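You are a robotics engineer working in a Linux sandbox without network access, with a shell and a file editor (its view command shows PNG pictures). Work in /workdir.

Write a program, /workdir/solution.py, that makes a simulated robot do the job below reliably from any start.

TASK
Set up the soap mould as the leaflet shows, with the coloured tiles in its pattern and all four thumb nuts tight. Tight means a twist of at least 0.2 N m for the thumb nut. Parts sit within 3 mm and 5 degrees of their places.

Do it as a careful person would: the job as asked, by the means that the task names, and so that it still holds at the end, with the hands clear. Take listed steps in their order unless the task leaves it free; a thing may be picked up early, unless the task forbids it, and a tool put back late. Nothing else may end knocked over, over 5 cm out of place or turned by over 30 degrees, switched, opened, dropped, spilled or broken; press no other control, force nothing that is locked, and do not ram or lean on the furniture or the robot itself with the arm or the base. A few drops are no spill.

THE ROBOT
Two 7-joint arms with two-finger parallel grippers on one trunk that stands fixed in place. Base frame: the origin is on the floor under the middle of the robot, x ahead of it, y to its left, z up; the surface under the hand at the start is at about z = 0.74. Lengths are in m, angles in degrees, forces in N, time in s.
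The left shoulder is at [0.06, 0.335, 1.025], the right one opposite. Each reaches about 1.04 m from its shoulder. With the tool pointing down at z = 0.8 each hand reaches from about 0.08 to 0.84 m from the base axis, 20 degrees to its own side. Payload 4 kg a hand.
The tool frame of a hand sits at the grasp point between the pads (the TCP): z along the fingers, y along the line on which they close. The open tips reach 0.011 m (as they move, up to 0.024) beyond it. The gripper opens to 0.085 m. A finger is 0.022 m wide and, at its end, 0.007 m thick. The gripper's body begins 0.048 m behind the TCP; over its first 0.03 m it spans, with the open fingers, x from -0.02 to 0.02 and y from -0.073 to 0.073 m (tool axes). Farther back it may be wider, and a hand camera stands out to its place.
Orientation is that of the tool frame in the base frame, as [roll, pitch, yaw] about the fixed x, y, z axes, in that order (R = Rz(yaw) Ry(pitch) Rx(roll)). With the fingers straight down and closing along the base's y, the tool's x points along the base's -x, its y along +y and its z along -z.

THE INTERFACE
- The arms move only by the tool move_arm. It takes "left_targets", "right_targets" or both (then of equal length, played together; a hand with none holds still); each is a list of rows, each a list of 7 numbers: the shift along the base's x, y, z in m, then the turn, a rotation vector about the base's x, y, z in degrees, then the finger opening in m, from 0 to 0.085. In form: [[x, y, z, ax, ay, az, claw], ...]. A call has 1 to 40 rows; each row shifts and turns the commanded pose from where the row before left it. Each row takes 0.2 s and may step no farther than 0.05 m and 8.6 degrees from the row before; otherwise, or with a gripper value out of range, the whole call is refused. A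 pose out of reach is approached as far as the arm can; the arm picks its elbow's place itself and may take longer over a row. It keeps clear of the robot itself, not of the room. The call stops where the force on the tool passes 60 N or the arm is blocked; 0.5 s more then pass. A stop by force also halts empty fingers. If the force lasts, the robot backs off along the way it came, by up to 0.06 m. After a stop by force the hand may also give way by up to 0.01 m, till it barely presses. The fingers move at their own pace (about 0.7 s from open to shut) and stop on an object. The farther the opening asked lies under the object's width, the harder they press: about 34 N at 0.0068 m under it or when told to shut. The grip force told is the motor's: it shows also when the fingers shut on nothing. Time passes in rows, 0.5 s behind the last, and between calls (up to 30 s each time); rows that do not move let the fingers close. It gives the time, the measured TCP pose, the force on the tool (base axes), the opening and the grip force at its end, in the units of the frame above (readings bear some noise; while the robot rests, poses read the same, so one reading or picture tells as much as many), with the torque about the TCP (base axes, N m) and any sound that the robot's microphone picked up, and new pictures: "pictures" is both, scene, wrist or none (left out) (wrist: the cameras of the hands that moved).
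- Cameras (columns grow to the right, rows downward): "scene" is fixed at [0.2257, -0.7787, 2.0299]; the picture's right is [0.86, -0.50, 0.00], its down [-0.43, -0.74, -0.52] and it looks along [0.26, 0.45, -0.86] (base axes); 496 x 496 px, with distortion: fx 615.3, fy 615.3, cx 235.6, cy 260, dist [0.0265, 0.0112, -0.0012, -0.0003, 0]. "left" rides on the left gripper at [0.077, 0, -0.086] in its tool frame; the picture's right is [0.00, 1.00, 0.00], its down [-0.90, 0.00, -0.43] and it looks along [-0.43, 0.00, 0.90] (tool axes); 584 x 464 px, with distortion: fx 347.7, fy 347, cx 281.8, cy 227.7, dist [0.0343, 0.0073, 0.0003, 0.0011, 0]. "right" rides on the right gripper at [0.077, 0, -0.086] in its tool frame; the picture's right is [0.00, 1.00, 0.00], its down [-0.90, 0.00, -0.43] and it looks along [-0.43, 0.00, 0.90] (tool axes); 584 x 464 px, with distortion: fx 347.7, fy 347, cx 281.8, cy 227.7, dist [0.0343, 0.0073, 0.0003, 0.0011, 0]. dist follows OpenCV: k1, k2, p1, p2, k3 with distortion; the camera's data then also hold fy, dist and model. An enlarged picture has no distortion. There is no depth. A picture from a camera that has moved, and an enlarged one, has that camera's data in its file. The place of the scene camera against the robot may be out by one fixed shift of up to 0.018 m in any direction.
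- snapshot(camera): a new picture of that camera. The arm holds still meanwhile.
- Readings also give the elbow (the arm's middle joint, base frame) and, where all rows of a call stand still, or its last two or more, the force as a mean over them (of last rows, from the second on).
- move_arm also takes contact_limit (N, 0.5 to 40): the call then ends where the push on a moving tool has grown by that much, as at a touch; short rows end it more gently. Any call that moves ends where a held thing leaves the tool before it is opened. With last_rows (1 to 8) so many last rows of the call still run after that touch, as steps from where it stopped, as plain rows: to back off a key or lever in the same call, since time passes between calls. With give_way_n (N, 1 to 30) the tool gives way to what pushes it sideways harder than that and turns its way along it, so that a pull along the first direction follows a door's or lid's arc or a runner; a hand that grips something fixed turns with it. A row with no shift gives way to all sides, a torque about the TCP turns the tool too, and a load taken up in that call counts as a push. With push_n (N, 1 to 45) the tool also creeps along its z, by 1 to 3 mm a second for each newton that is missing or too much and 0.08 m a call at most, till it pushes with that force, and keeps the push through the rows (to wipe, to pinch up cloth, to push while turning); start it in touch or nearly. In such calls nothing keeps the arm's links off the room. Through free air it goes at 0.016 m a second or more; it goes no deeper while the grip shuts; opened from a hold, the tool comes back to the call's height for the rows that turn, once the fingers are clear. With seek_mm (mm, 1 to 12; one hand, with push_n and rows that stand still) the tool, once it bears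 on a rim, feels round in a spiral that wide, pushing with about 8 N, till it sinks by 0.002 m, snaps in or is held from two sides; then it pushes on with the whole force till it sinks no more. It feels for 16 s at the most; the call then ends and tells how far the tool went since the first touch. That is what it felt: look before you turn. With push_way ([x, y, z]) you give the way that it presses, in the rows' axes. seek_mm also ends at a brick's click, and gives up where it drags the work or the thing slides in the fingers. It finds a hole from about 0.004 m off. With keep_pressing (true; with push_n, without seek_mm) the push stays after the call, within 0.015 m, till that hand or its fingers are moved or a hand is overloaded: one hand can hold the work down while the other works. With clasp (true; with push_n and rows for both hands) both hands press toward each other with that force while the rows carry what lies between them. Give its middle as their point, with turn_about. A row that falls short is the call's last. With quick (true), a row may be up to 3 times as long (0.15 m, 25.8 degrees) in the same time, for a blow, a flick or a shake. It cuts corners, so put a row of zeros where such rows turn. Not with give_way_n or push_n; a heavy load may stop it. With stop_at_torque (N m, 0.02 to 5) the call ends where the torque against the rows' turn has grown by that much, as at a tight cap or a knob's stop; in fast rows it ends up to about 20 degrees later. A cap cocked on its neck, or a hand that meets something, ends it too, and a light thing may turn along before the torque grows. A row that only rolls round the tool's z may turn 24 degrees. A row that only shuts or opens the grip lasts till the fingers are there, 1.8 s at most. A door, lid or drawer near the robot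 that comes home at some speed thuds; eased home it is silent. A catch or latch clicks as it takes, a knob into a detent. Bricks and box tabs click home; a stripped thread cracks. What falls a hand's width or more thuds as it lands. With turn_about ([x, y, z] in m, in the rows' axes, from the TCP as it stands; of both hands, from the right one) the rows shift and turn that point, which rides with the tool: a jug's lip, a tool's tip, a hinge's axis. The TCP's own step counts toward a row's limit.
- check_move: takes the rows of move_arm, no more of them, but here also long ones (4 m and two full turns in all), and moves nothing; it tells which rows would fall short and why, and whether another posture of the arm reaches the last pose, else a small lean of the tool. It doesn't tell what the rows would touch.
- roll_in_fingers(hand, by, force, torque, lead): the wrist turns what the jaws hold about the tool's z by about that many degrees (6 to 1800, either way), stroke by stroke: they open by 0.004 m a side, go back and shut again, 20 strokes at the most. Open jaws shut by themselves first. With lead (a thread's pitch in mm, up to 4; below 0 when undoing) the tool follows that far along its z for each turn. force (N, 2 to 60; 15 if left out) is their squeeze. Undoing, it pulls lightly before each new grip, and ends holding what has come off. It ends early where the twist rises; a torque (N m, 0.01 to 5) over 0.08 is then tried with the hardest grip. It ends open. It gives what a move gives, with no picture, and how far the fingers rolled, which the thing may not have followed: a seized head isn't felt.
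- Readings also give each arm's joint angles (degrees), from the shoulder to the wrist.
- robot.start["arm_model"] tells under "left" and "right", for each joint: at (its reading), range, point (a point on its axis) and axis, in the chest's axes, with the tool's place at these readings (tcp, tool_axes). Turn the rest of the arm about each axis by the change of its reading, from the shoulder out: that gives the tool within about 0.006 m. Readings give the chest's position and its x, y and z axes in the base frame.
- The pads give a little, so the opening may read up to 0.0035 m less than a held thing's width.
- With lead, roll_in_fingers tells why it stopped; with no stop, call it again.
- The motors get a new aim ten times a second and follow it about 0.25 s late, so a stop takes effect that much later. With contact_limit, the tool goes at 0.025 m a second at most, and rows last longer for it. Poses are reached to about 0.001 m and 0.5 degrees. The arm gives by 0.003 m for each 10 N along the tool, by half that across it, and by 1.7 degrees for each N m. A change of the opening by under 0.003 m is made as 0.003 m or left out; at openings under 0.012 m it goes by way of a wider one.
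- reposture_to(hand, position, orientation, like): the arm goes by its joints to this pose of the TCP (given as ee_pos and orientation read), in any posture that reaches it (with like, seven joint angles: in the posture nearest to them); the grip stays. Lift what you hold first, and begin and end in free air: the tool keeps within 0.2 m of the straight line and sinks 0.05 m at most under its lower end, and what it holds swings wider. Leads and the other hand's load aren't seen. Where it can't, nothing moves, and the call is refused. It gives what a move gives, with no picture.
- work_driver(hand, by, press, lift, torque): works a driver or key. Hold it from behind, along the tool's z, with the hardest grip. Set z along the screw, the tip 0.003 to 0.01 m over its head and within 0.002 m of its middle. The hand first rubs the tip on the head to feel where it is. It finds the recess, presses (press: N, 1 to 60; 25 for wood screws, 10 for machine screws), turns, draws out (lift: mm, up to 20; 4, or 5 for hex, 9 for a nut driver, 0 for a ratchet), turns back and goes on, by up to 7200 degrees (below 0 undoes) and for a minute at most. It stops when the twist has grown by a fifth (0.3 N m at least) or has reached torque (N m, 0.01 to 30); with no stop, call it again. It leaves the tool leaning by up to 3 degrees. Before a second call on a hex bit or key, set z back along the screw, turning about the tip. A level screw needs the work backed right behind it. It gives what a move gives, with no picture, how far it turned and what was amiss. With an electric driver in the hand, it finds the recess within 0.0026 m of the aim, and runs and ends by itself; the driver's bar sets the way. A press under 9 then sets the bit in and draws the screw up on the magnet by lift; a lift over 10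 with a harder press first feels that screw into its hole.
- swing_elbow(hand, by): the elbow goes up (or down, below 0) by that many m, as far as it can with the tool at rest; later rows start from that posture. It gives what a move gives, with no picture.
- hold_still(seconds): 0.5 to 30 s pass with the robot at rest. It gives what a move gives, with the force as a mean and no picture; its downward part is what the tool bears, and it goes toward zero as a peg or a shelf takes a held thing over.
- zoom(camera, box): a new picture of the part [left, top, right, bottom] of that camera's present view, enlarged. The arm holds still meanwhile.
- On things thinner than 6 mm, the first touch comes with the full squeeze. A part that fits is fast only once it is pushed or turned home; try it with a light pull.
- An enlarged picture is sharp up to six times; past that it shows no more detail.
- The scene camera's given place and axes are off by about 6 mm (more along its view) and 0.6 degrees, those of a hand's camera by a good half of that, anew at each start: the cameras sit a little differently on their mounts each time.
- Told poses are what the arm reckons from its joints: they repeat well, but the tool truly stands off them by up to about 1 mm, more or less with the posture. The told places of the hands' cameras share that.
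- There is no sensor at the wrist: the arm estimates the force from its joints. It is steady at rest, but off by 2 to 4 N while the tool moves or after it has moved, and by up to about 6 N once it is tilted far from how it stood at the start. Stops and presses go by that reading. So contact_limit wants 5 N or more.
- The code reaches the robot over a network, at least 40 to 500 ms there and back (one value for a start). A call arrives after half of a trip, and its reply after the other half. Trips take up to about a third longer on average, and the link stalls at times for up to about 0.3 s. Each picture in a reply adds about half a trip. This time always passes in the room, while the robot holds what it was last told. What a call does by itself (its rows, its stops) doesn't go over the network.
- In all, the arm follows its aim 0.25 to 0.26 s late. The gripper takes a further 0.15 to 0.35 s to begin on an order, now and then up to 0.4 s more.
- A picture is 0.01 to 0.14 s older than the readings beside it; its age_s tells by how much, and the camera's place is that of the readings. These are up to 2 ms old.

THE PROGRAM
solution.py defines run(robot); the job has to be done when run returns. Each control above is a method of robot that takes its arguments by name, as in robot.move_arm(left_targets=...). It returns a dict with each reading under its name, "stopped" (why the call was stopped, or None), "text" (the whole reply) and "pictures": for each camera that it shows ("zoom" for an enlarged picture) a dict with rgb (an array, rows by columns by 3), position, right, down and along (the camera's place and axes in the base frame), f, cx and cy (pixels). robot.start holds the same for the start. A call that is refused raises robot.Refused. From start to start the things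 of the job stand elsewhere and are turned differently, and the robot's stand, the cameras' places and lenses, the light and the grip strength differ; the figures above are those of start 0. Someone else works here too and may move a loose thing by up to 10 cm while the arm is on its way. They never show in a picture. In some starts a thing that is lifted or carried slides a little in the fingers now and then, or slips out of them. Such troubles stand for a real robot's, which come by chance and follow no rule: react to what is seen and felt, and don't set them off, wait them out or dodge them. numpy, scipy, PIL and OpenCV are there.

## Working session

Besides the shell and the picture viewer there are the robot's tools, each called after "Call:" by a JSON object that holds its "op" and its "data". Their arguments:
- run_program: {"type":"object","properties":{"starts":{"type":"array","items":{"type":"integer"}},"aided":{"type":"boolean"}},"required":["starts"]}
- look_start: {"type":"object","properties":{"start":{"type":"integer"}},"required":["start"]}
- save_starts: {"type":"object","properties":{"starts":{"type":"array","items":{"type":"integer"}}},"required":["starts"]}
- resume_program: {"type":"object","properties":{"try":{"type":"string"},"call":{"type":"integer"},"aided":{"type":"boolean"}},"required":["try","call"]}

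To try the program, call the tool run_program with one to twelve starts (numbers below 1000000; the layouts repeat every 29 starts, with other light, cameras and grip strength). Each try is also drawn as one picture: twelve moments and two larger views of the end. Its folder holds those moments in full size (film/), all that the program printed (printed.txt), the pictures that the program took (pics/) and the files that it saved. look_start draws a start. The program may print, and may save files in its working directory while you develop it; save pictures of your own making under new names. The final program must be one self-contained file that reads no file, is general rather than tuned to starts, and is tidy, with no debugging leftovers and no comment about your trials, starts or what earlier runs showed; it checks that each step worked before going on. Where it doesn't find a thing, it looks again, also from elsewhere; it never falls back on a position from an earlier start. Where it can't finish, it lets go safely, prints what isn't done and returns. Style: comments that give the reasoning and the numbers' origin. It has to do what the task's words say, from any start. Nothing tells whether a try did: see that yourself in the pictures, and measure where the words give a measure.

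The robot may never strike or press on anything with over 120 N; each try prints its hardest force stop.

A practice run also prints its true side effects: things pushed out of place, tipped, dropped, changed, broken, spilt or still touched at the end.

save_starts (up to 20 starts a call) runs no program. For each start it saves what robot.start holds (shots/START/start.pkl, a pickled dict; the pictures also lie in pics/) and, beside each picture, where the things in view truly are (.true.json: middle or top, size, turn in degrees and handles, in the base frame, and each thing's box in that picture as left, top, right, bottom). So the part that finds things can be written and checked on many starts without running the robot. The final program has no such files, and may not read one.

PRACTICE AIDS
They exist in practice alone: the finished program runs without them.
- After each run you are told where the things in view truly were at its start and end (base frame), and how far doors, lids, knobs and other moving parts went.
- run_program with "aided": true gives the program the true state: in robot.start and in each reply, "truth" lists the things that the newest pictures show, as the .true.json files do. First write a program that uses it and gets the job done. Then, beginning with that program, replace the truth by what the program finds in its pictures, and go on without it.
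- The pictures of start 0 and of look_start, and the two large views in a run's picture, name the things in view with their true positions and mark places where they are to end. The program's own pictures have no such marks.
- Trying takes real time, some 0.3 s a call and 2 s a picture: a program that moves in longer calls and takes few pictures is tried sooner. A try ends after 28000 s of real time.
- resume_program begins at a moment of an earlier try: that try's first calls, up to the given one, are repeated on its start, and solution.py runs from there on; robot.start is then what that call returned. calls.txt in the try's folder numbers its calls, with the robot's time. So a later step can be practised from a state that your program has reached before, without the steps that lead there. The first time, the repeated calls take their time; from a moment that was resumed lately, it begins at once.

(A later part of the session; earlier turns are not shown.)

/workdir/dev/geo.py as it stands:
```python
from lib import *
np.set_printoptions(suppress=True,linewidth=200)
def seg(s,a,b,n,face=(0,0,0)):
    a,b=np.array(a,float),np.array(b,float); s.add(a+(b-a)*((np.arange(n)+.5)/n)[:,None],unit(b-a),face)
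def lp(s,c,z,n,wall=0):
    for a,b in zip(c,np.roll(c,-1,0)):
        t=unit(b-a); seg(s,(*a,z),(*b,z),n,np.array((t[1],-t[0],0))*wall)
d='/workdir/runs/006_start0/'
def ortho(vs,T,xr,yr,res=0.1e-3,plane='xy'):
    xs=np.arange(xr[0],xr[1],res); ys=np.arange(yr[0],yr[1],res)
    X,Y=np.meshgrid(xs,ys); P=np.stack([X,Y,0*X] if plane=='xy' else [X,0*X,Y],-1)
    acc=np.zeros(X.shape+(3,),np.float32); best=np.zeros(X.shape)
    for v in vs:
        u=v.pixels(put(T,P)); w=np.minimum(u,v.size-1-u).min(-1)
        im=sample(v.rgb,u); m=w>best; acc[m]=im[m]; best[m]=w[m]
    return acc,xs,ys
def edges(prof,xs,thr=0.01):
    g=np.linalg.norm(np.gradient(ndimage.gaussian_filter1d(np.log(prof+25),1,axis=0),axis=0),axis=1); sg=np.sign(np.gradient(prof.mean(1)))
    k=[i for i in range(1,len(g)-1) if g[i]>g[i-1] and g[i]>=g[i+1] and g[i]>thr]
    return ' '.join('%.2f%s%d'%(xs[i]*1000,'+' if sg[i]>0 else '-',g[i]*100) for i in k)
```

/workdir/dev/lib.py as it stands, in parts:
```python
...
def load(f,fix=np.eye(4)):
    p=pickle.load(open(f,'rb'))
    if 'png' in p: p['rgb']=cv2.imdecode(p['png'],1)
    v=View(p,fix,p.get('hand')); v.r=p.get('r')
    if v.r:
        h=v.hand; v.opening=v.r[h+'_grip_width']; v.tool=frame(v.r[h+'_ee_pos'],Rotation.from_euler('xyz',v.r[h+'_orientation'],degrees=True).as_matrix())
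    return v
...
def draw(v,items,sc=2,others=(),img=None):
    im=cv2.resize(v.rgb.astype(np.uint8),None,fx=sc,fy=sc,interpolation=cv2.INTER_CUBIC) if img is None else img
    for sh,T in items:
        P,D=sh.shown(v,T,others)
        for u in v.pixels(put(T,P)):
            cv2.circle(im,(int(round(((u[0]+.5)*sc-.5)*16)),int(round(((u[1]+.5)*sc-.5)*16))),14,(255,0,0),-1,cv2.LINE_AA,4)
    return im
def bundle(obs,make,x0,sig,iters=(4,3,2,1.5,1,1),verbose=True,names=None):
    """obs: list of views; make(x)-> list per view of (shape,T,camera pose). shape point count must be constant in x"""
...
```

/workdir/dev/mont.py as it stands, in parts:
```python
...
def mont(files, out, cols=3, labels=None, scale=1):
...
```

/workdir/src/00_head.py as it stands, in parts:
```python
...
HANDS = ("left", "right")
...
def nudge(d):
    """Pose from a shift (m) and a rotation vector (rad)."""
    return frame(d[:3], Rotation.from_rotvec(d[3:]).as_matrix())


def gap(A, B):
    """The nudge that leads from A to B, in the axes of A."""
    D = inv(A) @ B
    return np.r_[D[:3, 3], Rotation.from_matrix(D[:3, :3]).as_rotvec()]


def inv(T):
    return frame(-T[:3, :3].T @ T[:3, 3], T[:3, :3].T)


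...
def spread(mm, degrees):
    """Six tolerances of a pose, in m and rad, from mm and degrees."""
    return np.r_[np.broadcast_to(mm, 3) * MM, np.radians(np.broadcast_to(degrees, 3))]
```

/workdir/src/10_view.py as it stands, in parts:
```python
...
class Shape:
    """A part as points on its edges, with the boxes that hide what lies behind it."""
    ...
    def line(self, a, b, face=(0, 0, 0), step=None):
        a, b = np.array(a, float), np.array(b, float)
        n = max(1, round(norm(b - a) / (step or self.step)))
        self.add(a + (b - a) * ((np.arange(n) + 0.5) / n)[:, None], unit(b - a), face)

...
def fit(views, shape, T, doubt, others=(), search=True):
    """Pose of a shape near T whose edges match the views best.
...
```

```bash
cd /workdir && cat src/30_arm.py dev/harness.py dev/lib.py dev/t_cal.py dev/collect.py
```

```text
# -------------------------------------------------------------------- arms

POINT_DOWN = np.diag([-1.0, 1.0, -1.0])   # fingers down, camera on the robot's side
WRIST = 0.3095      # TCP to the wrist joint (arm model)
REACH = 0.722       # shoulder to wrist: 0.735 fully stretched, less a margin for the elbow
LENS = frame((0.077, 0, -0.086), unit(np.array([[0, 1, 0], [-0.9025, 0, -0.4307],
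                                                [-0.4307, 0, 0.9025]])).T)


class Trouble(Exception):
    """A step did not work out; the text says how."""


def leaning(twist, lean=(0.0, 0.0)):
    """Tool axes: turned about the vertical, then the tips swung along lean (x, y; degrees)."""
    swing = Rotation.from_rotvec([lean[1], -lean[0], 0], degrees=True).as_matrix()
    return swing @ turn("z", twist) @ POINT_DOWN


def twist_and_lean(T):
    z = T[:3, 2]
    lean = unit(z[:2]) * np.degrees(np.arccos(np.clip(-z[2], -1, 1)))
    return heading(POINT_DOWN @ leaning(0, lean).T @ T[:3, :3] @ POINT_DOWN), lean


def tip_depth(opening):
    """How far the finger tips reach past the TCP: they swing forward as they close."""
    return np.interp(opening, [0.0, 0.02, 0.04, 0.06, 0.085], [0.024, 0.0235, 0.0215, 0.018, 0.011])


class Arm:
    """One arm: keeps the commanded pose and turns poses into rows."""

    def __init__(self, link, hand):
        self.link, self.hand = link, hand
        self.side = 1 if hand == "left" else -1
        self.shoulder = np.array(link.last["chest position"]) + (0.06, 0.335 * self.side, 0)
        self.aim = self.pose
        self.claw = min(self.opening, 0.085)
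        self.fix = np.eye(4)       # from the camera as it is told to the camera as it sits

    def reading(self, name):
        return np.array(self.link.last[f"{self.hand}_{name}"], float)

    @property
    def pose(self):
        rot = Rotation.from_euler("xyz", self.reading("orientation"), degrees=True)
        return frame(self.reading("ee_pos"), rot.as_matrix())

    @property
    def opening(self):
        return float(self.reading("grip_width"))

    @property
    def force(self):
        return self.reading("contact_force")

    def stretch(self, T):
        return norm(T[:3, 3] - WRIST * T[:3, 2] - self.shoulder)

    def bearing(self, point):
        d = np.asarray(point)[:2] - self.shoulder[:2]
        return np.degrees(np.arctan2(d[1], d[0]))

    def wound(self, T):
        """Twist of T counted from the middle of the last joint's range (+-175 degrees).

        In the middle the camera faces away from the forearm, which comes in
        about 15 degrees from the side, as the elbow is carried outward."""
        return wrap(twist_and_lean(T)[0] - self.bearing(T[:3, 3]) - 165 * self.side)

    def reaches(self, T, margin=0.0):
        return self.stretch(T) < REACH - margin and abs(self.wound(T)) < 145

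    def rows(self, T, claw, step, rate=8.0):
        """Rows from the commanded pose to T; the wrist turns the way its joint allows."""
        (t0, l0), (t1, l1) = twist_and_lean(self.aim), twist_and_lean(T)
        middle = self.bearing(T[:3, 3]) + 165 * self.side
        t1 = middle + wrap(t1 - middle)
        t0 = self.twist + wrap(t0 - self.twist)
        if abs(wrap(t1 - t0)) < 12 and abs(t0 - middle) < 200:
            t1 = t0 + wrap(t1 - t0)
        angle = abs(t1 - t0) + norm(l1 - l0)
        n = int(max(1, np.ceil(norm(T[:3, 3] - self.aim[:3, 3]) / step), np.ceil(angle / rate)))
        rows, start = [], self.aim
        for k in np.arange(1, n + 1) / n:
            to = frame(start[:3, 3] + k * (T[:3, 3] - start[:3, 3]),
                       leaning(t0 + k * (t1 - t0), l0 + k * (l1 - l0)))
            spin = Rotation.from_matrix(to[:3, :3] @ self.aim[:3, :3].T).as_rotvec(degrees=True)
            rows.append([*(to[:3, 3] - self.aim[:3, 3]), *spin, claw])
            self.aim = to
        self.twist = t1
        return rows

    def play(self, rows, **options):
        """Run rows; returns why the arm was stopped, or None."""
        for i in range(0, len(rows), 40):
            part = [[float(x) for x in row] for row in rows[i:i + 40]]
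            stopped = self.link.call("move_arm", **{f"{self.hand}_targets": part}, **options)["stopped"]
            if stopped:
                break
        if stopped or "push_n" in options:
            self.aim = self.pose
        return stopped

    def go(self, *poses, claw=None, step=0.045, rest=0, **options):
        """Move through poses; returns why the arm was stopped, or None."""
        self.claw = self.claw if claw is None else claw
        joint = self.reading("joint angles")[6]
        self.twist = self.bearing(self.aim[:3, 3]) + self.side * (165 - joint)
        rows = [row for T in poses for row in self.rows(T, self.claw, step)]
        return self.play(rows + [[0, 0, 0, 0, 0, 0, self.claw]] * rest, **options)

    def view(self, picture):
        view = View(picture, self.fix, self.hand)
        view.tool, view.opening = self.pose, self.opening
        return view

    def look(self, box=None):
        if box is None:
            return self.view(self.link.call("snapshot", camera=self.hand)["pictures"][self.hand])
        return self.view(self.link.call("zoom", camera=self.hand, box=[int(x) for x in box])["pictures"]["zoom"])

    def facing(self, point, rot, distance, row=0.0):
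        """Tool pose whose camera sees a point from a distance, row degrees below the middle."""
        camera = rot @ LENS[:3, :3]
        ray = camera @ turn("x", -row) @ UP
        return frame(np.asarray(point) - distance * ray - rot @ LENS[:3, 3], rot)


class Link:
    """The robot's calls, with the newest readings kept."""

    def __init__(self, robot):
        self.robot, self.last = robot, dict(robot.start)

    def call(self, name, **arguments):
        try:
            reply = getattr(self.robot, name)(**arguments)
        except self.robot.Refused as refusal:
            raise Trouble(f"{name} was refused: {refusal}") from None
        self.last.update(reply)
        return reply


# ---- dev harness
import pickle as _pickle, time as _time
class _Spy:
    def __init__(s,robot):
        s._r=robot; s.start=robot.start; s.Refused=robot.Refused; s.n=0; s.f=open('calls.log','w'); s.last=dict(robot.start); s.tag=''
        _pickle.dump(dict(robot.start),open('start.pkl','wb'))
    def __getattr__(s,name):
        def f(**k):
            r=getattr(s._r,name)(**k); s.n+=1; s.last.update(r)
            h='left' if ('left_targets' in k or k.get('hand')=='left' or k.get('camera')=='left') else 'right'
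            o={a:(b if not a.endswith('targets') else len(b)) for a,b in k.items()}
            L=s.last
            s.f.write(f"{s.n} t={L['time_s']} {name} {o} -> {L[h+'_ee_pos']} {L[h+'_orientation']} F{L[h+'_contact_force']} T{L[h+'_ft_torque']} w{L[h+'_grip_width']} g{L[h+'_grip_force']} q7={L[h+'_joint angles'][6]} {r.get('stopped') or ''}")
            ex={a:b for a,b in r.items() if a not in s.start and a not in('truth',) and 'allow a turn' not in a}
            s.f.write(f" {ex if ex else ''}\n"); s.f.flush()
            for c,p in r.get('pictures',{}).items():
                p=dict(p); p['hand']=h; p['r']={a:b for a,b in L.items() if a not in('pictures','text','arm_model')}
                p['png']=cv2.imencode('.png',p.pop('rgb'))[1]
                _pickle.dump(p,open(f'p{s.n:04d}.pkl','wb'))
            return r
        return f
_run=run
_spy=None
def note(*a):
    _spy.f.write('   # '+' '.join(str(np.round(x,4).tolist() if isinstance(x,(np.ndarray,np.floating,float)) else x) for x in a)+'\n'); _spy.f.flush()
def run(robot):
    global _spy
    _spy=_Spy(robot); t=_time.time()
    try: _run(_spy)
    finally: note('real time',_time.time()-t)
import glob,pickle,sys,os
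for _f in sorted(glob.glob('/workdir/src/[0-8]*.py')): exec(compile(open(_f).read(),_f,'exec'))
sys.path.insert(0,'/workdir/dev')
from mont import mont
def load(f,fix=np.eye(4)):
    p=pickle.load(open(f,'rb'))
    if 'png' in p: p['rgb']=cv2.imdecode(p['png'],1)
    v=View(p,fix,p.get('hand')); v.r=p.get('r')
    if v.r:
        h=v.hand; v.opening=v.r[h+'_grip_width']; v.tool=frame(v.r[h+'_ee_pos'],Rotation.from_euler('xyz',v.r[h+'_orientation'],degrees=True).as_matrix())
    return v
def note(*a): pass
def draw(v,items,sc=2,others=(),img=None):
    im=cv2.resize(v.rgb.astype(np.uint8),None,fx=sc,fy=sc,interpolation=cv2.INTER_CUBIC) if img is None else img
    for sh,T in items:
        P,D=sh.shown(v,T,others)
        for u in v.pixels(put(T,P)):
            cv2.circle(im,(int(round(((u[0]+.5)*sc-.5)*16)),int(round(((u[1]+.5)*sc-.5)*16))),14,(255,0,0),-1,cv2.LINE_AA,4)
    return im
def bundle(obs,make,x0,sig,iters=(4,3,2,1.5,1,1),verbose=True,names=None):
    """obs: list of views; make(x)-> list per view of (shape,T,camera pose). shape point count must be constant in x"""
    x=np.array(x0,float); sig=np.array(sig,float)
    for win in iters:
        cur=make(x); data=[]
        for v,(sh,T,cam) in zip(obs,cur):
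            v.pose=cam; pr=Probe(v,sh,T,(),10)
            idx=[np.argmin(np.abs(sh.points-p).sum(1)) for p in pr.P]
            ok=np.array([np.abs(sh.points[i]-p).sum()<1e-9 for i,p in zip(idx,pr.P)])
            pl,w=pr.peaks(np.zeros(len(pr.P)),win); data.append((pr,np.array(idx),pl,w*ok))
        def res(y,raw=False):
            out=[]
            for v,(sh,T,cam),(pr,idx,pl,w) in zip(obs,make(y*sig+x0),data):
                e=((v.pixels(put(T,sh.points[idx]),cam)-pr.at)*pr.normal).sum(1)-pl
                out.append(e*np.sqrt(w) if not raw else e[w>0.3])
            return out if raw else np.concatenate(out+[y*0.5])
        s=least_squares(res,(x-x0)/sig,loss='cauchy',f_scale=win*0.6,diff_step=None,max_nfev=8)
        x=s.x*sig+x0
    if verbose: print('med|res|',[round(float(np.median(np.abs(e))),2) for e in res(s.x,True)])
    for v,(sh,T,cam) in zip(obs,make(x)): v.pose=cam
    return x
from geo import *
def base(L,W,px,py,sx,sy,sh,dep,r,L2,W2,h=.014):
    s=Shape(0.006)
    lp(s,rectangle(L,W),h,30)
    lp(s,rectangle(L2,W2),0,30,1)
    for i in range(4):
        for j in range(2):
            c=rectangle(px/2,py/2,(i-1.5)*.046,(j-.5)*.062)
            lp(s,c,h,6); lp(s,c,h-dep,6,-1)
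    for a in(-1,1):
        for b in (-1,1):
            s.ring(a*sx,b*sy,h,r,n=8,wall=True); s.ring(a*sx,b*sy,sh,.002,n=12)
    s.solid((-.131,-.091,0),(.131,.091,.01))
    return s
def fing(v):
    w=v.opening/2; v.fingers=[(v.tool@frame((0,s*(w+.012),-.03)),np.array([.02,.018,.05])) for s in(-1,1)]
if __name__=='__main__':
  out={}
  g0=[.131,.091,.042,.058,.110,.0725,.065,.004,.0025,.132,.092]
  for st,pose in ((61,(.537,.015,3)),(65,(.54,-.05,-90)),(72,(.524,-.07,-90))):
    fs=sorted(glob.glob(f'/workdir/runs/009_start{st}/p*.pkl'))
    for k,h in enumerate(HANDS):
        vs=[load(fs[12*k+i]) for i in (0,1,2,3,10,11)]
        for v in vs: fing(v)
        b0=base(*g0); P=flat(pose[0],pose[1],.74,pose[2])
        Ts=[fit([v],b0,P,spread([8,8,10],[.3,.3,1.5]))[0] for v in vs]
        Ts=[fit([v],b0,T,spread(2,.5))[0] for v,T in zip(vs,Ts)]
        def r(x):
            fx=nudge(x[:6]); T=flat(*x[6:10])
            return np.concatenate([gap(inv(v.told@fx)@T, inv(v.told)@t)*[1,1,1,.1,.1,.1] for v,t in zip(vs,Ts)]+[x[:6]*0.02])*1000
        s=least_squares(r,np.r_[np.zeros(6),pose[0],pose[1],.74,pose[2]])
        x0=np.r_[s.x,g0,np.zeros(36)]
        sig=np.r_[spread(4,.5),.01,.01,.01,2,[.001]*11,np.tile(spread(.2,.04),6)]
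        def make(x):
            sh=base(*x[10:21]); T=flat(*x[6:10])
            return [(sh,T,v.told@nudge(x[:6])@nudge(x[21+6*i:27+6*i])) for i,v in enumerate(vs)]
        x=bundle(vs,make,x0,sig,iters=(2,1.5,1,1))
        print(st,h,'fix',(x[:3]*1000).round(2),np.degrees(x[3:6]).round(2),'pose',x[6:10].round(4),'\n   geo',(x[10:21]*1000).round(2),'pv',(x[21:].reshape(6,6)*[1e3,1e3,1e3,57,57,57]).std(0).round(2))
        out[st,h]=x
  pickle.dump(out,open('cal.pkl','wb'))
def run(robot):
    link=Link(robot); arms={h:Arm(link,h) for h in HANDS}
    b=[t for t in robot.start['truth'] if 'base' in t['name']][0]; X=np.r_[b['centre'][:2],0.754]
    def park(a): a.go(frame((0.38,0.5*a.side,1.08),leaning(90*a.side)))
    for a in arms.values(): park(a)
    for a in arms.values():
        az=a.bearing(X)
        for k,(tw,ln,dist) in enumerate([(50,-15,.3),(90,10,.24),(170,-20,.33),(180,5,.22),(260,-10,.3),(270,0,.24)]):
            t=az+tw*a.side; fwd=np.array([np.cos(np.radians(t)),np.sin(np.radians(t))])
            a.go(a.facing(X,leaning(t,fwd*ln),dist,-6),rest=2); a.look()
            if k==3:
                for g in (0.085,0.05,0.025,0.0):
                    a.go(claw=g,rest=3)
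                    if g>0.04: a.look((20,250,280,456)); a.look((290,250,550,456))
                    else: a.look((152,240,412,446))
                a.go(claw=0.085,rest=3)
        park(a)
```

```bash
cd /workdir/dev && cat mont.py geo.py base0.py && cat > t_fing.py <<'E'
from lib import *
cal=pickle.load(open('cal.pkl','rb'))
fs=sorted(glob.glob('/workdir/runs/009_start61/p*.pkl'))
ims=[]
for i in (4,5,6,7,8,9):
    v=load(fs[12+i]); print(v.size,v.f,v.opening); ims.append(v.rgb.astype(np.uint8))
im=np.vstack([np.hstack([cv2.resize(x,(520,412)) for x in ims[:3]]),np.hstack([cv2.resize(x,(520,412)) for x in ims[3:]])])
cv2.imwrite('v/a.png',im[...,::-1])
for k,x in cal.items(): print(k,(x[:3]*1000).round(2),np.degrees(x[3:6]).round(2))
E
python t_fing.py
```

```text
import sys, numpy as np
from PIL import Image, ImageDraw
def mont(files, out, cols=3, labels=None, scale=1):
    ims=[Image.open(f).convert('RGB') if isinstance(f,str) else Image.fromarray(f) for f in files]
    if scale!=1: ims=[i.resize((int(i.width*scale),int(i.height*scale)),Image.LANCZOS) for i in ims]
    w=max(i.width for i in ims); h=max(i.height for i in ims)
    rows=(len(ims)+cols-1)//cols
    M=Image.new('RGB',(w*cols,h*rows))
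    d=ImageDraw.Draw(M)
    for k,i in enumerate(ims):
        M.paste(i,((k%cols)*w,(k//cols)*h))
        if labels: d.text(((k%cols)*w+4,(k//cols)*h+4),str(labels[k]),fill=(255,0,0))
    M.save(out)
if __name__=='__main__':
    out=sys.argv[1]; cols=int(sys.argv[2]); sc=float(sys.argv[3]); fs=sys.argv[4:]
    mont(fs,out,cols,[f.split('/')[-1] if 'shots' not in f else f for f in fs],sc)
from lib import *
np.set_printoptions(suppress=True,linewidth=200)
def seg(s,a,b,n,face=(0,0,0)):
    a,b=np.array(a,float),np.array(b,float); s.add(a+(b-a)*((np.arange(n)+.5)/n)[:,None],unit(b-a),face)
def lp(s,c,z,n,wall=0):
    for a,b in zip(c,np.roll(c,-1,0)):
        t=unit(b-a); seg(s,(*a,z),(*b,z),n,np.array((t[1],-t[0],0))*wall)
d='/workdir/runs/006_start0/'
def ortho(vs,T,xr,yr,res=0.1e-3,plane='xy'):
    xs=np.arange(xr[0],xr[1],res); ys=np.arange(yr[0],yr[1],res)
    X,Y=np.meshgrid(xs,ys); P=np.stack([X,Y,0*X] if plane=='xy' else [X,0*X,Y],-1)
    acc=np.zeros(X.shape+(3,),np.float32); best=np.zeros(X.shape)
    for v in vs:
        u=v.pixels(put(T,P)); w=np.minimum(u,v.size-1-u).min(-1)
        im=sample(v.rgb,u); m=w>best; acc[m]=im[m]; best[m]=w[m]
    return acc,xs,ys
def edges(prof,xs,thr=0.01):
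    g=np.linalg.norm(np.gradient(ndimage.gaussian_filter1d(np.log(prof+25),1,axis=0),axis=0),axis=1); sg=np.sign(np.gradient(prof.mean(1)))
    k=[i for i in range(1,len(g)-1) if g[i]>g[i-1] and g[i]>=g[i+1] and g[i]>thr]
    return ' '.join('%.2f%s%d'%(xs[i]*1000,'+' if sg[i]>0 else '-',g[i]*100) for i in k)
import numpy as np, cv2, pickle
from scipy.spatial.transform import Rotation as Rot
from PIL import Image
def pose(r,h):
    return np.array(r[h+'_ee_pos']), Rot.from_euler('xyz',r[h+'_orientation'],degrees=True)
def down(yaw,tilt=0,roll=0):
    return Rot.from_euler('z',yaw,degrees=True)*Rot.from_euler('y',-tilt,degrees=True)*Rot.from_euler('x',roll,degrees=True)*Rot.from_euler('xyz',[180,0,180],degrees=True)
class B:
    def __init__(s,robot):
        s.robot=robot; s.r=robot.start; s.n=0
        s.g={h:min(0.085,s.r[h+'_grip_width']) for h in('left','right')}
        s.cmd={h:pose(s.r,h) for h in s.g}
    def go(s,h,p,R=None,g=None,step=0.04,pad=0,**k):
        p0,R0=s.cmd[h]
        if R is None: R=R0
        if p is None: p=p0
        if g is not None: s.g[h]=g
        d=np.array(p)-p0; rv=(R*R0.inv()).as_rotvec(degrees=True)
        n=int(max(1,np.ceil(np.linalg.norm(d)/step),np.ceil(np.linalg.norm(rv)/8)))
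        rows=[[*(d/n),*(rv/n),s.g[h]]]*n+[[0]*6+[s.g[h]]]*pad
        s.r=s.robot.move_arm(**{h+'_targets':rows},**k)
        s.cmd[h]=(np.array(p,float),R) if not s.r['stopped'] else pose(s.r,h)
        if s.n: print(h,s.r['time_s'],s.r[h+'_ee_pos'],s.r[h+'_orientation'],s.r[h+'_contact_force'],s.r[h+'_grip_width'],s.r[h+'_grip_force'],s.r['stopped'],s.r[h+'_joint angles'])
        return s.r
    def keep(s,p,c,name):
        p=dict(p); p['hand']=c; p['r']={k:v for k,v in s.r.items() if k not in('pictures','text')}
        pickle.dump(p,open(name+'.pkl','wb')); Image.fromarray(p['rgb']).save(name+'.png'); return p
    def snap(s,c,name):
        return s.keep(s.robot.snapshot(camera=c)['pictures'][c],c,name)
    def zoom(s,c,box,name):
        return s.keep(s.robot.zoom(camera=c,box=box)['pictures']['zoom'],c,name)
def proj(p,X):
    d=np.array(X)-p['position']; z=d@p['along']
    return np.array([p['cx']+p['f']*(d@p['right'])/z,p['cy']+p['f']*(d@p['down'])/z])
def zat(b,c,p,X,half,name):
    u,v=proj(p,X); u=np.clip(u,half,584-half); v=np.clip(v,half*.8,464-half*.8)
    b.zoom(c,[int(u-half),int(v-half*0.8),int(u+half),int(v+half*0.8)],name)
def lookat(X,R,dist):
    # tool position that puts X on the optical axis
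    c=R.apply([0.077,0,-0.086]); a=R.apply([-0.43,0,0.9025])
    return np.array(X)-a*dist-c
[584 462] [790.4 790.4] 0.0852
[584 462] [790.1 790.1] 0.0852
[584 462] [790.4 790.4] 0.05
[584 462] [790.1 790.1] 0.05
[584 462] [784.7 784.7] 0.0252
[584 462] [784.7 784.7] 0.0
(61, 'left') [0.7  1.24 0.14] [ 0.03  0.31 -0.33]
(61, 'right') [-0.86 -0.57  5.16] [-0.4  -0.15  0.35]
(65, 'left') [ 1.35 -3.11 -3.78] [0.15 0.19 0.14]
(65, 'right') [-1.33 -2.4   0.32] [-0.23 -0.15  0.36]
(72, 'left') [ 3.65 -0.59 -0.44] [-0.11  0.73 -0.21]
(72, 'right') [ 0.34 -0.13  4.76] [-0.31  0.51 -0.16]
```

View /workdir/dev/v/a.png

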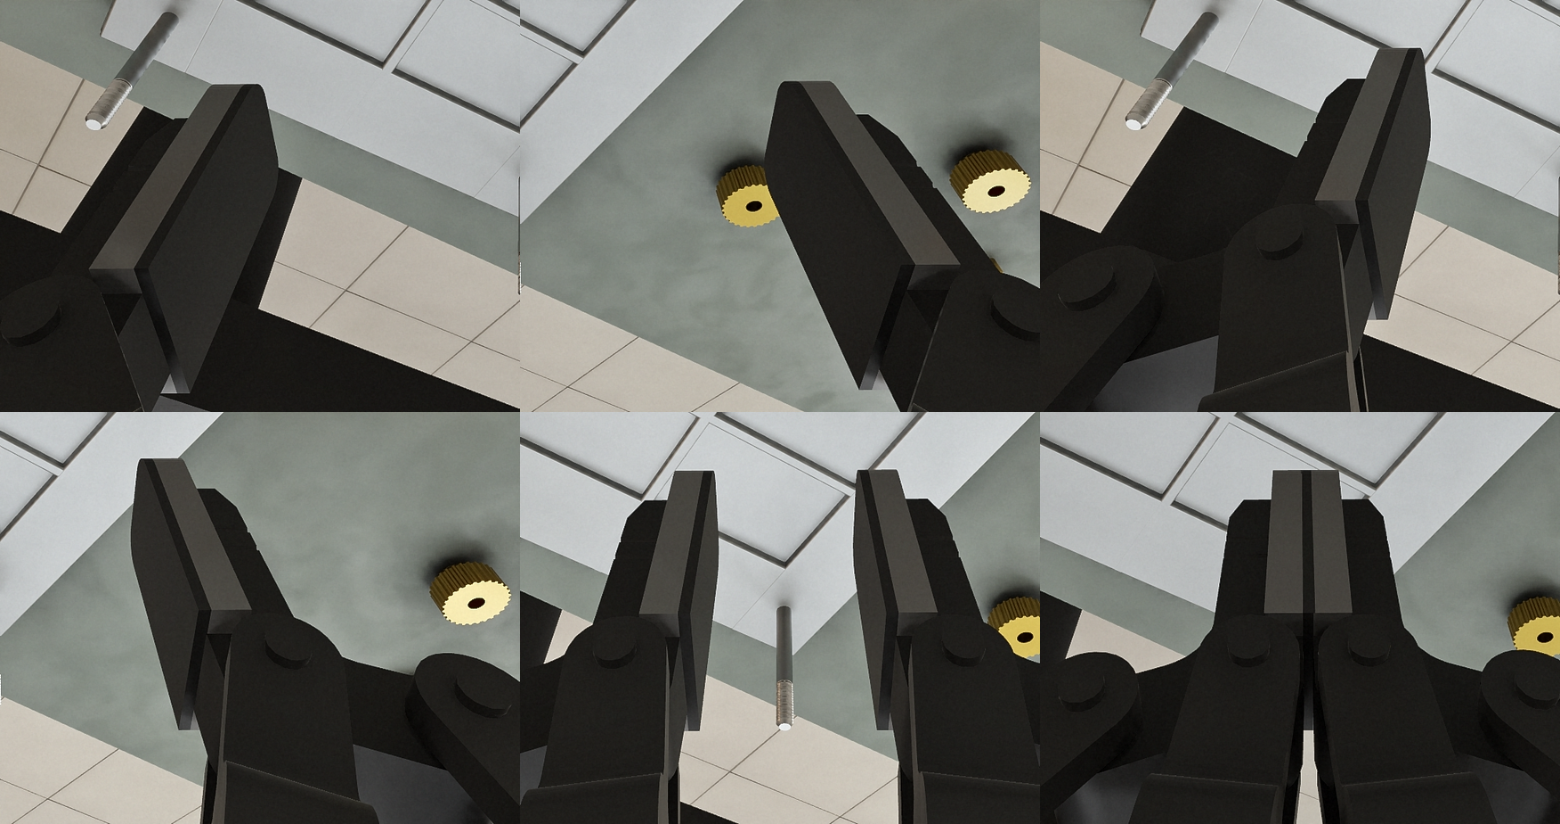

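```bash
cd /workdir/dev && cat > t_fing.py <<'E'
from geo import *
cal=pickle.load(open('cal.pkl','rb'))
def pads(w,zb,L,t,r,y0,xf,xb,xt=0.0105):
    # zb: base of the pad
    s=Shape(.002)
    for k in(-1,1):
        y=w/2+y0
        seg(s,(xf,k*(y+t),zb+.003),(xf,k*(y+t),zb+.030),10)
        seg(s,(xf,k*(y+r),zb+.002),(xf,k*(y+r),zb+.030),10)
        seg(s,(xf,k*(y+r+.0005),zb),(xf,k*(y+t-.001),zb),4)
        seg(s,(xt,k*(y+.001),zb+L),(xt,k*(y+t-.001),zb+L),4)
        if w>.02:
            seg(s,(xb,k*y,zb+.002),(xb,k*y,zb+.030),12)
        if w>.04:
            seg(s,(xb+.002,k*y,zb),(xf-.002,k*y,zb),6)
    return s
if __name__=='__main__':
  g0=np.r_[-.0265,-.0175,-.014,-.0132,.035,.0075,.0012,0,.011,-.011]
  for st in (61,65,72):
    fs=sorted(glob.glob(f'/workdir/runs/009_start{st}/p*.pkl'))
    for k,h in enumerate(HANDS):
        vs=[load(fs[12*k+i],nudge(cal[st,h][:6])) for i in range(4,10)]
        idx=[0,0,1,1,2,3]
        def make(x):
            return [(pads(v.opening,x[i],*x[4:10]),v.tool,v.told@nudge(cal[st,h][:6])@nudge(x[10:16])) for i,v in zip(idx,vs)]
        x=bundle(vs,make,np.r_[g0,np.zeros(6)],np.r_[[.002]*10,spread([.5,.01,.01],[.001,.1,.1])],iters=(6,6,4,3,2,1.5,1))
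        print(st,h,[v.opening for v in vs][::2],(x[:10]*1000).round(2),(x[10:]*[1e3,1e3,1e3,57,57,57]).round(2))
        if st==61 and k==1:
            ims=[draw(v,[(m[0],m[1])],1) for v,m in zip(vs,make(x))]
            mont(ims,'v/a.png',3)
E
python t_fing.py
```

```text
med|res| [0.11, 0.38, 0.29, 0.64, 0.28, 0.05]
61 left [0.0852, 0.0504, 0.0252] [-26.34 -16.25 -13.44 -13.37  34.71   6.61   1.57  -0.02  11.13 -10.76] [ 0.3   0.   -0.    0.   -0.17  0.23]
med|res| [0.36, 0.1, 0.53, 0.12, 0.22, 0.18]
61 right [0.0852, 0.05, 0.0252] [-26.04 -16.14 -13.16 -13.12  34.43   6.56   1.54   0.04  10.85 -11.2 ] [ 0.02 -0.   -0.   -0.    0.02  0.1 ]
med|res| [0.14, 0.21, 0.42, 0.38, 0.27, 0.09]
65 left [0.0852, 0.0504, 0.0252] [-26.43 -16.31 -13.38 -13.33  34.34   6.64   1.58   0.05  10.74 -11.16] [-0.09 -0.   -0.    0.    0.02 -0.  ]
med|res| [0.32, 0.82, 0.39, 0.63, 0.37, 0.19]
65 right [0.0852, 0.0504, 0.0252] [-27.01 -18.06 -13.68 -13.61  36.41   5.51   0.85   0.02  12.49 -11.2 ] [ 0.08 -0.   -0.    0.   -0.02  0.18]
med|res| [0.18, 0.59, 0.19, 0.39, 0.16, 0.13]
72 left [0.0851, 0.0503, 0.0252] [-27.3  -17.4  -14.34 -14.39  34.92   6.67   1.61  -0.04  11.11 -10.65] [ 0.98  0.    0.   -0.   -0.35  0.41]
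med|res| [0.27, 0.15, 0.31, 0.33, 0.27, 0.07]
72 right [0.0851, 0.0503, 0.0252] [-26.31 -16.32 -13.38 -13.42  34.2    6.62   1.55  -0.01  10.69 -11.17] [ 0.07 -0.   -0.    0.   -0.12  0.16]
```

View /workdir/dev/v/a.png

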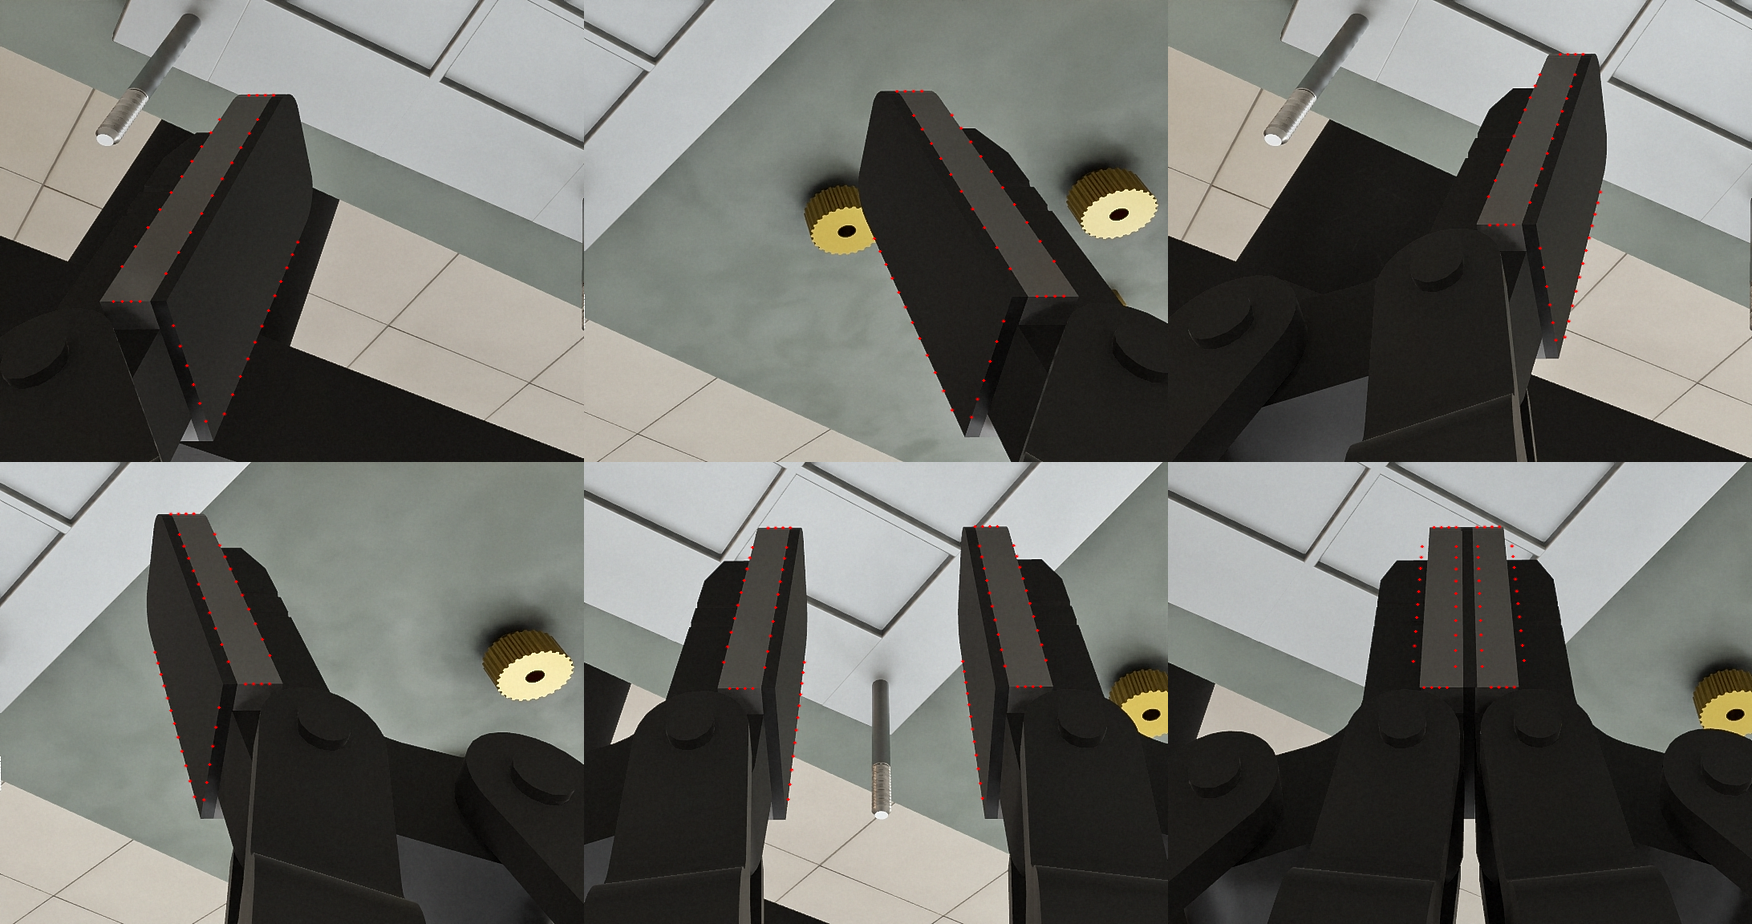

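```bash
cd /workdir/dev && cat > t_fing2.py <<'E'
from geo import *
cal=pickle.load(open('cal.pkl','rb'))
def tipd(w): return np.sqrt(.05715**2-(w/2-.0059)**2)-.0328
def pads(w):
    s=Shape(.002); zb=tipd(w)-.0373; y=w/2
    for k in(-1,1):
        s.line((.0108,k*(y+.0066),zb+.003),(.0108,k*(y+.0066),zb+.030))
        s.line((.0108,k*(y+.00155),zb+.002),(.0108,k*(y+.00155),zb+.030))
        s.line((.0108,k*(y+.002),zb),(.0108,k*(y+.0056),zb),step=.0005)
        s.line((.0105,k*(y+.001),zb+.03445),(.0105,k*(y+.0056),zb+.03445),step=.0005)
        s.line((-.0111,k*y,zb+.002),(-.0111,k*y,zb+.030))
        s.line((-.009,k*y,zb),(.009,k*y,zb))
    return s
if __name__=='__main__':
  for st in (61,65,72):
    fs=sorted(glob.glob(f'/workdir/runs/009_start{st}/p*.pkl'))
    for k,h in enumerate(HANDS):
      for ids in ((3,),(4,5),(6,7)):
        vs=[load(fs[12*k+i]) for i in ids]; v=vs[0]
        T,sh,n=fit(vs,pads(v.opening),v.tool,spread([7,7,10],1))
        T,sh,n=fit(vs,pads(v.opening),T,spread(2,1))
        T,sh,n=fit(vs,pads(v.opening),T,spread(2,1),search=False)
        fix=inv(v.told)@v.tool@inv(T)@v.told
        print(st,h,ids,round(sh,2),n,(gap(nudge(cal[st,h][:6]),fix)*[1e3,1e3,1e3,57,57,57]).round(2))
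E
python t_fing2.py
```

```text
61 left (3,) 0.99 134 [-0.06  0.36  0.15  0.14  0.01  0.16]
61 left (4, 5) 0.94 134 [-0.    0.52  0.18  0.14 -0.06  0.16]
61 left (6, 7) 0.99 134 [ 0.17  0.59 -0.22  0.22 -0.11  0.14]
61 right (3,) 1.0 134 [-0.05 -0.08 -0.13 -0.06  0.02  0.04]
61 right (4, 5) 1.0 134 [-0.18  0.07 -0.18 -0.04  0.08  0.05]
61 right (6, 7) 1.0 134 [-0.17  0.41  0.08  0.15  0.12  0.04]
65 left (3,) 0.99 134 [-0.39 -0.01  0.55  0.    0.19 -0.14]
65 left (4, 5) 1.0 134 [-0.08 -0.05  0.25 -0.    0.01 -0.  ]
65 left (6, 7) 0.99 134 [-0.12 -0.08  0.01 -0.01  0.03  0.01]
65 right (3,) 0.99 134 [ 0.09  0.51 -0.97 -0.05 -0.04  0.15]
65 right (4, 5) 1.0 134 [ 0.09  0.59 -1.04 -0.09 -0.07  0.11]
65 right (6, 7) 1.0 134 [ 0.26  0.36 -1.41 -0.14 -0.08  0.23]
72 left (3,) 0.99 134 [ 0.53 -0.18  1.32 -0.03 -0.14  0.28]
72 left (4, 5) 0.86 134 [ 0.   -0.56  1.58 -0.1  -0.19 -0.16]
72 left (6, 7) 0.74 134 [ 0.6  -2.68  4.62 -0.43 -0.19  0.34]
72 right (3,) 1.0 134 [ 0.21  0.16  0.05  0.16 -0.2   0.13]
72 right (4, 5) 1.0 134 [ 0.22 -0.2   0.06 -0.06 -0.18  0.18]
72 right (6, 7) 1.0 134 [ 0.   -0.19 -0.18 -0.   -0.09  0.12]
```

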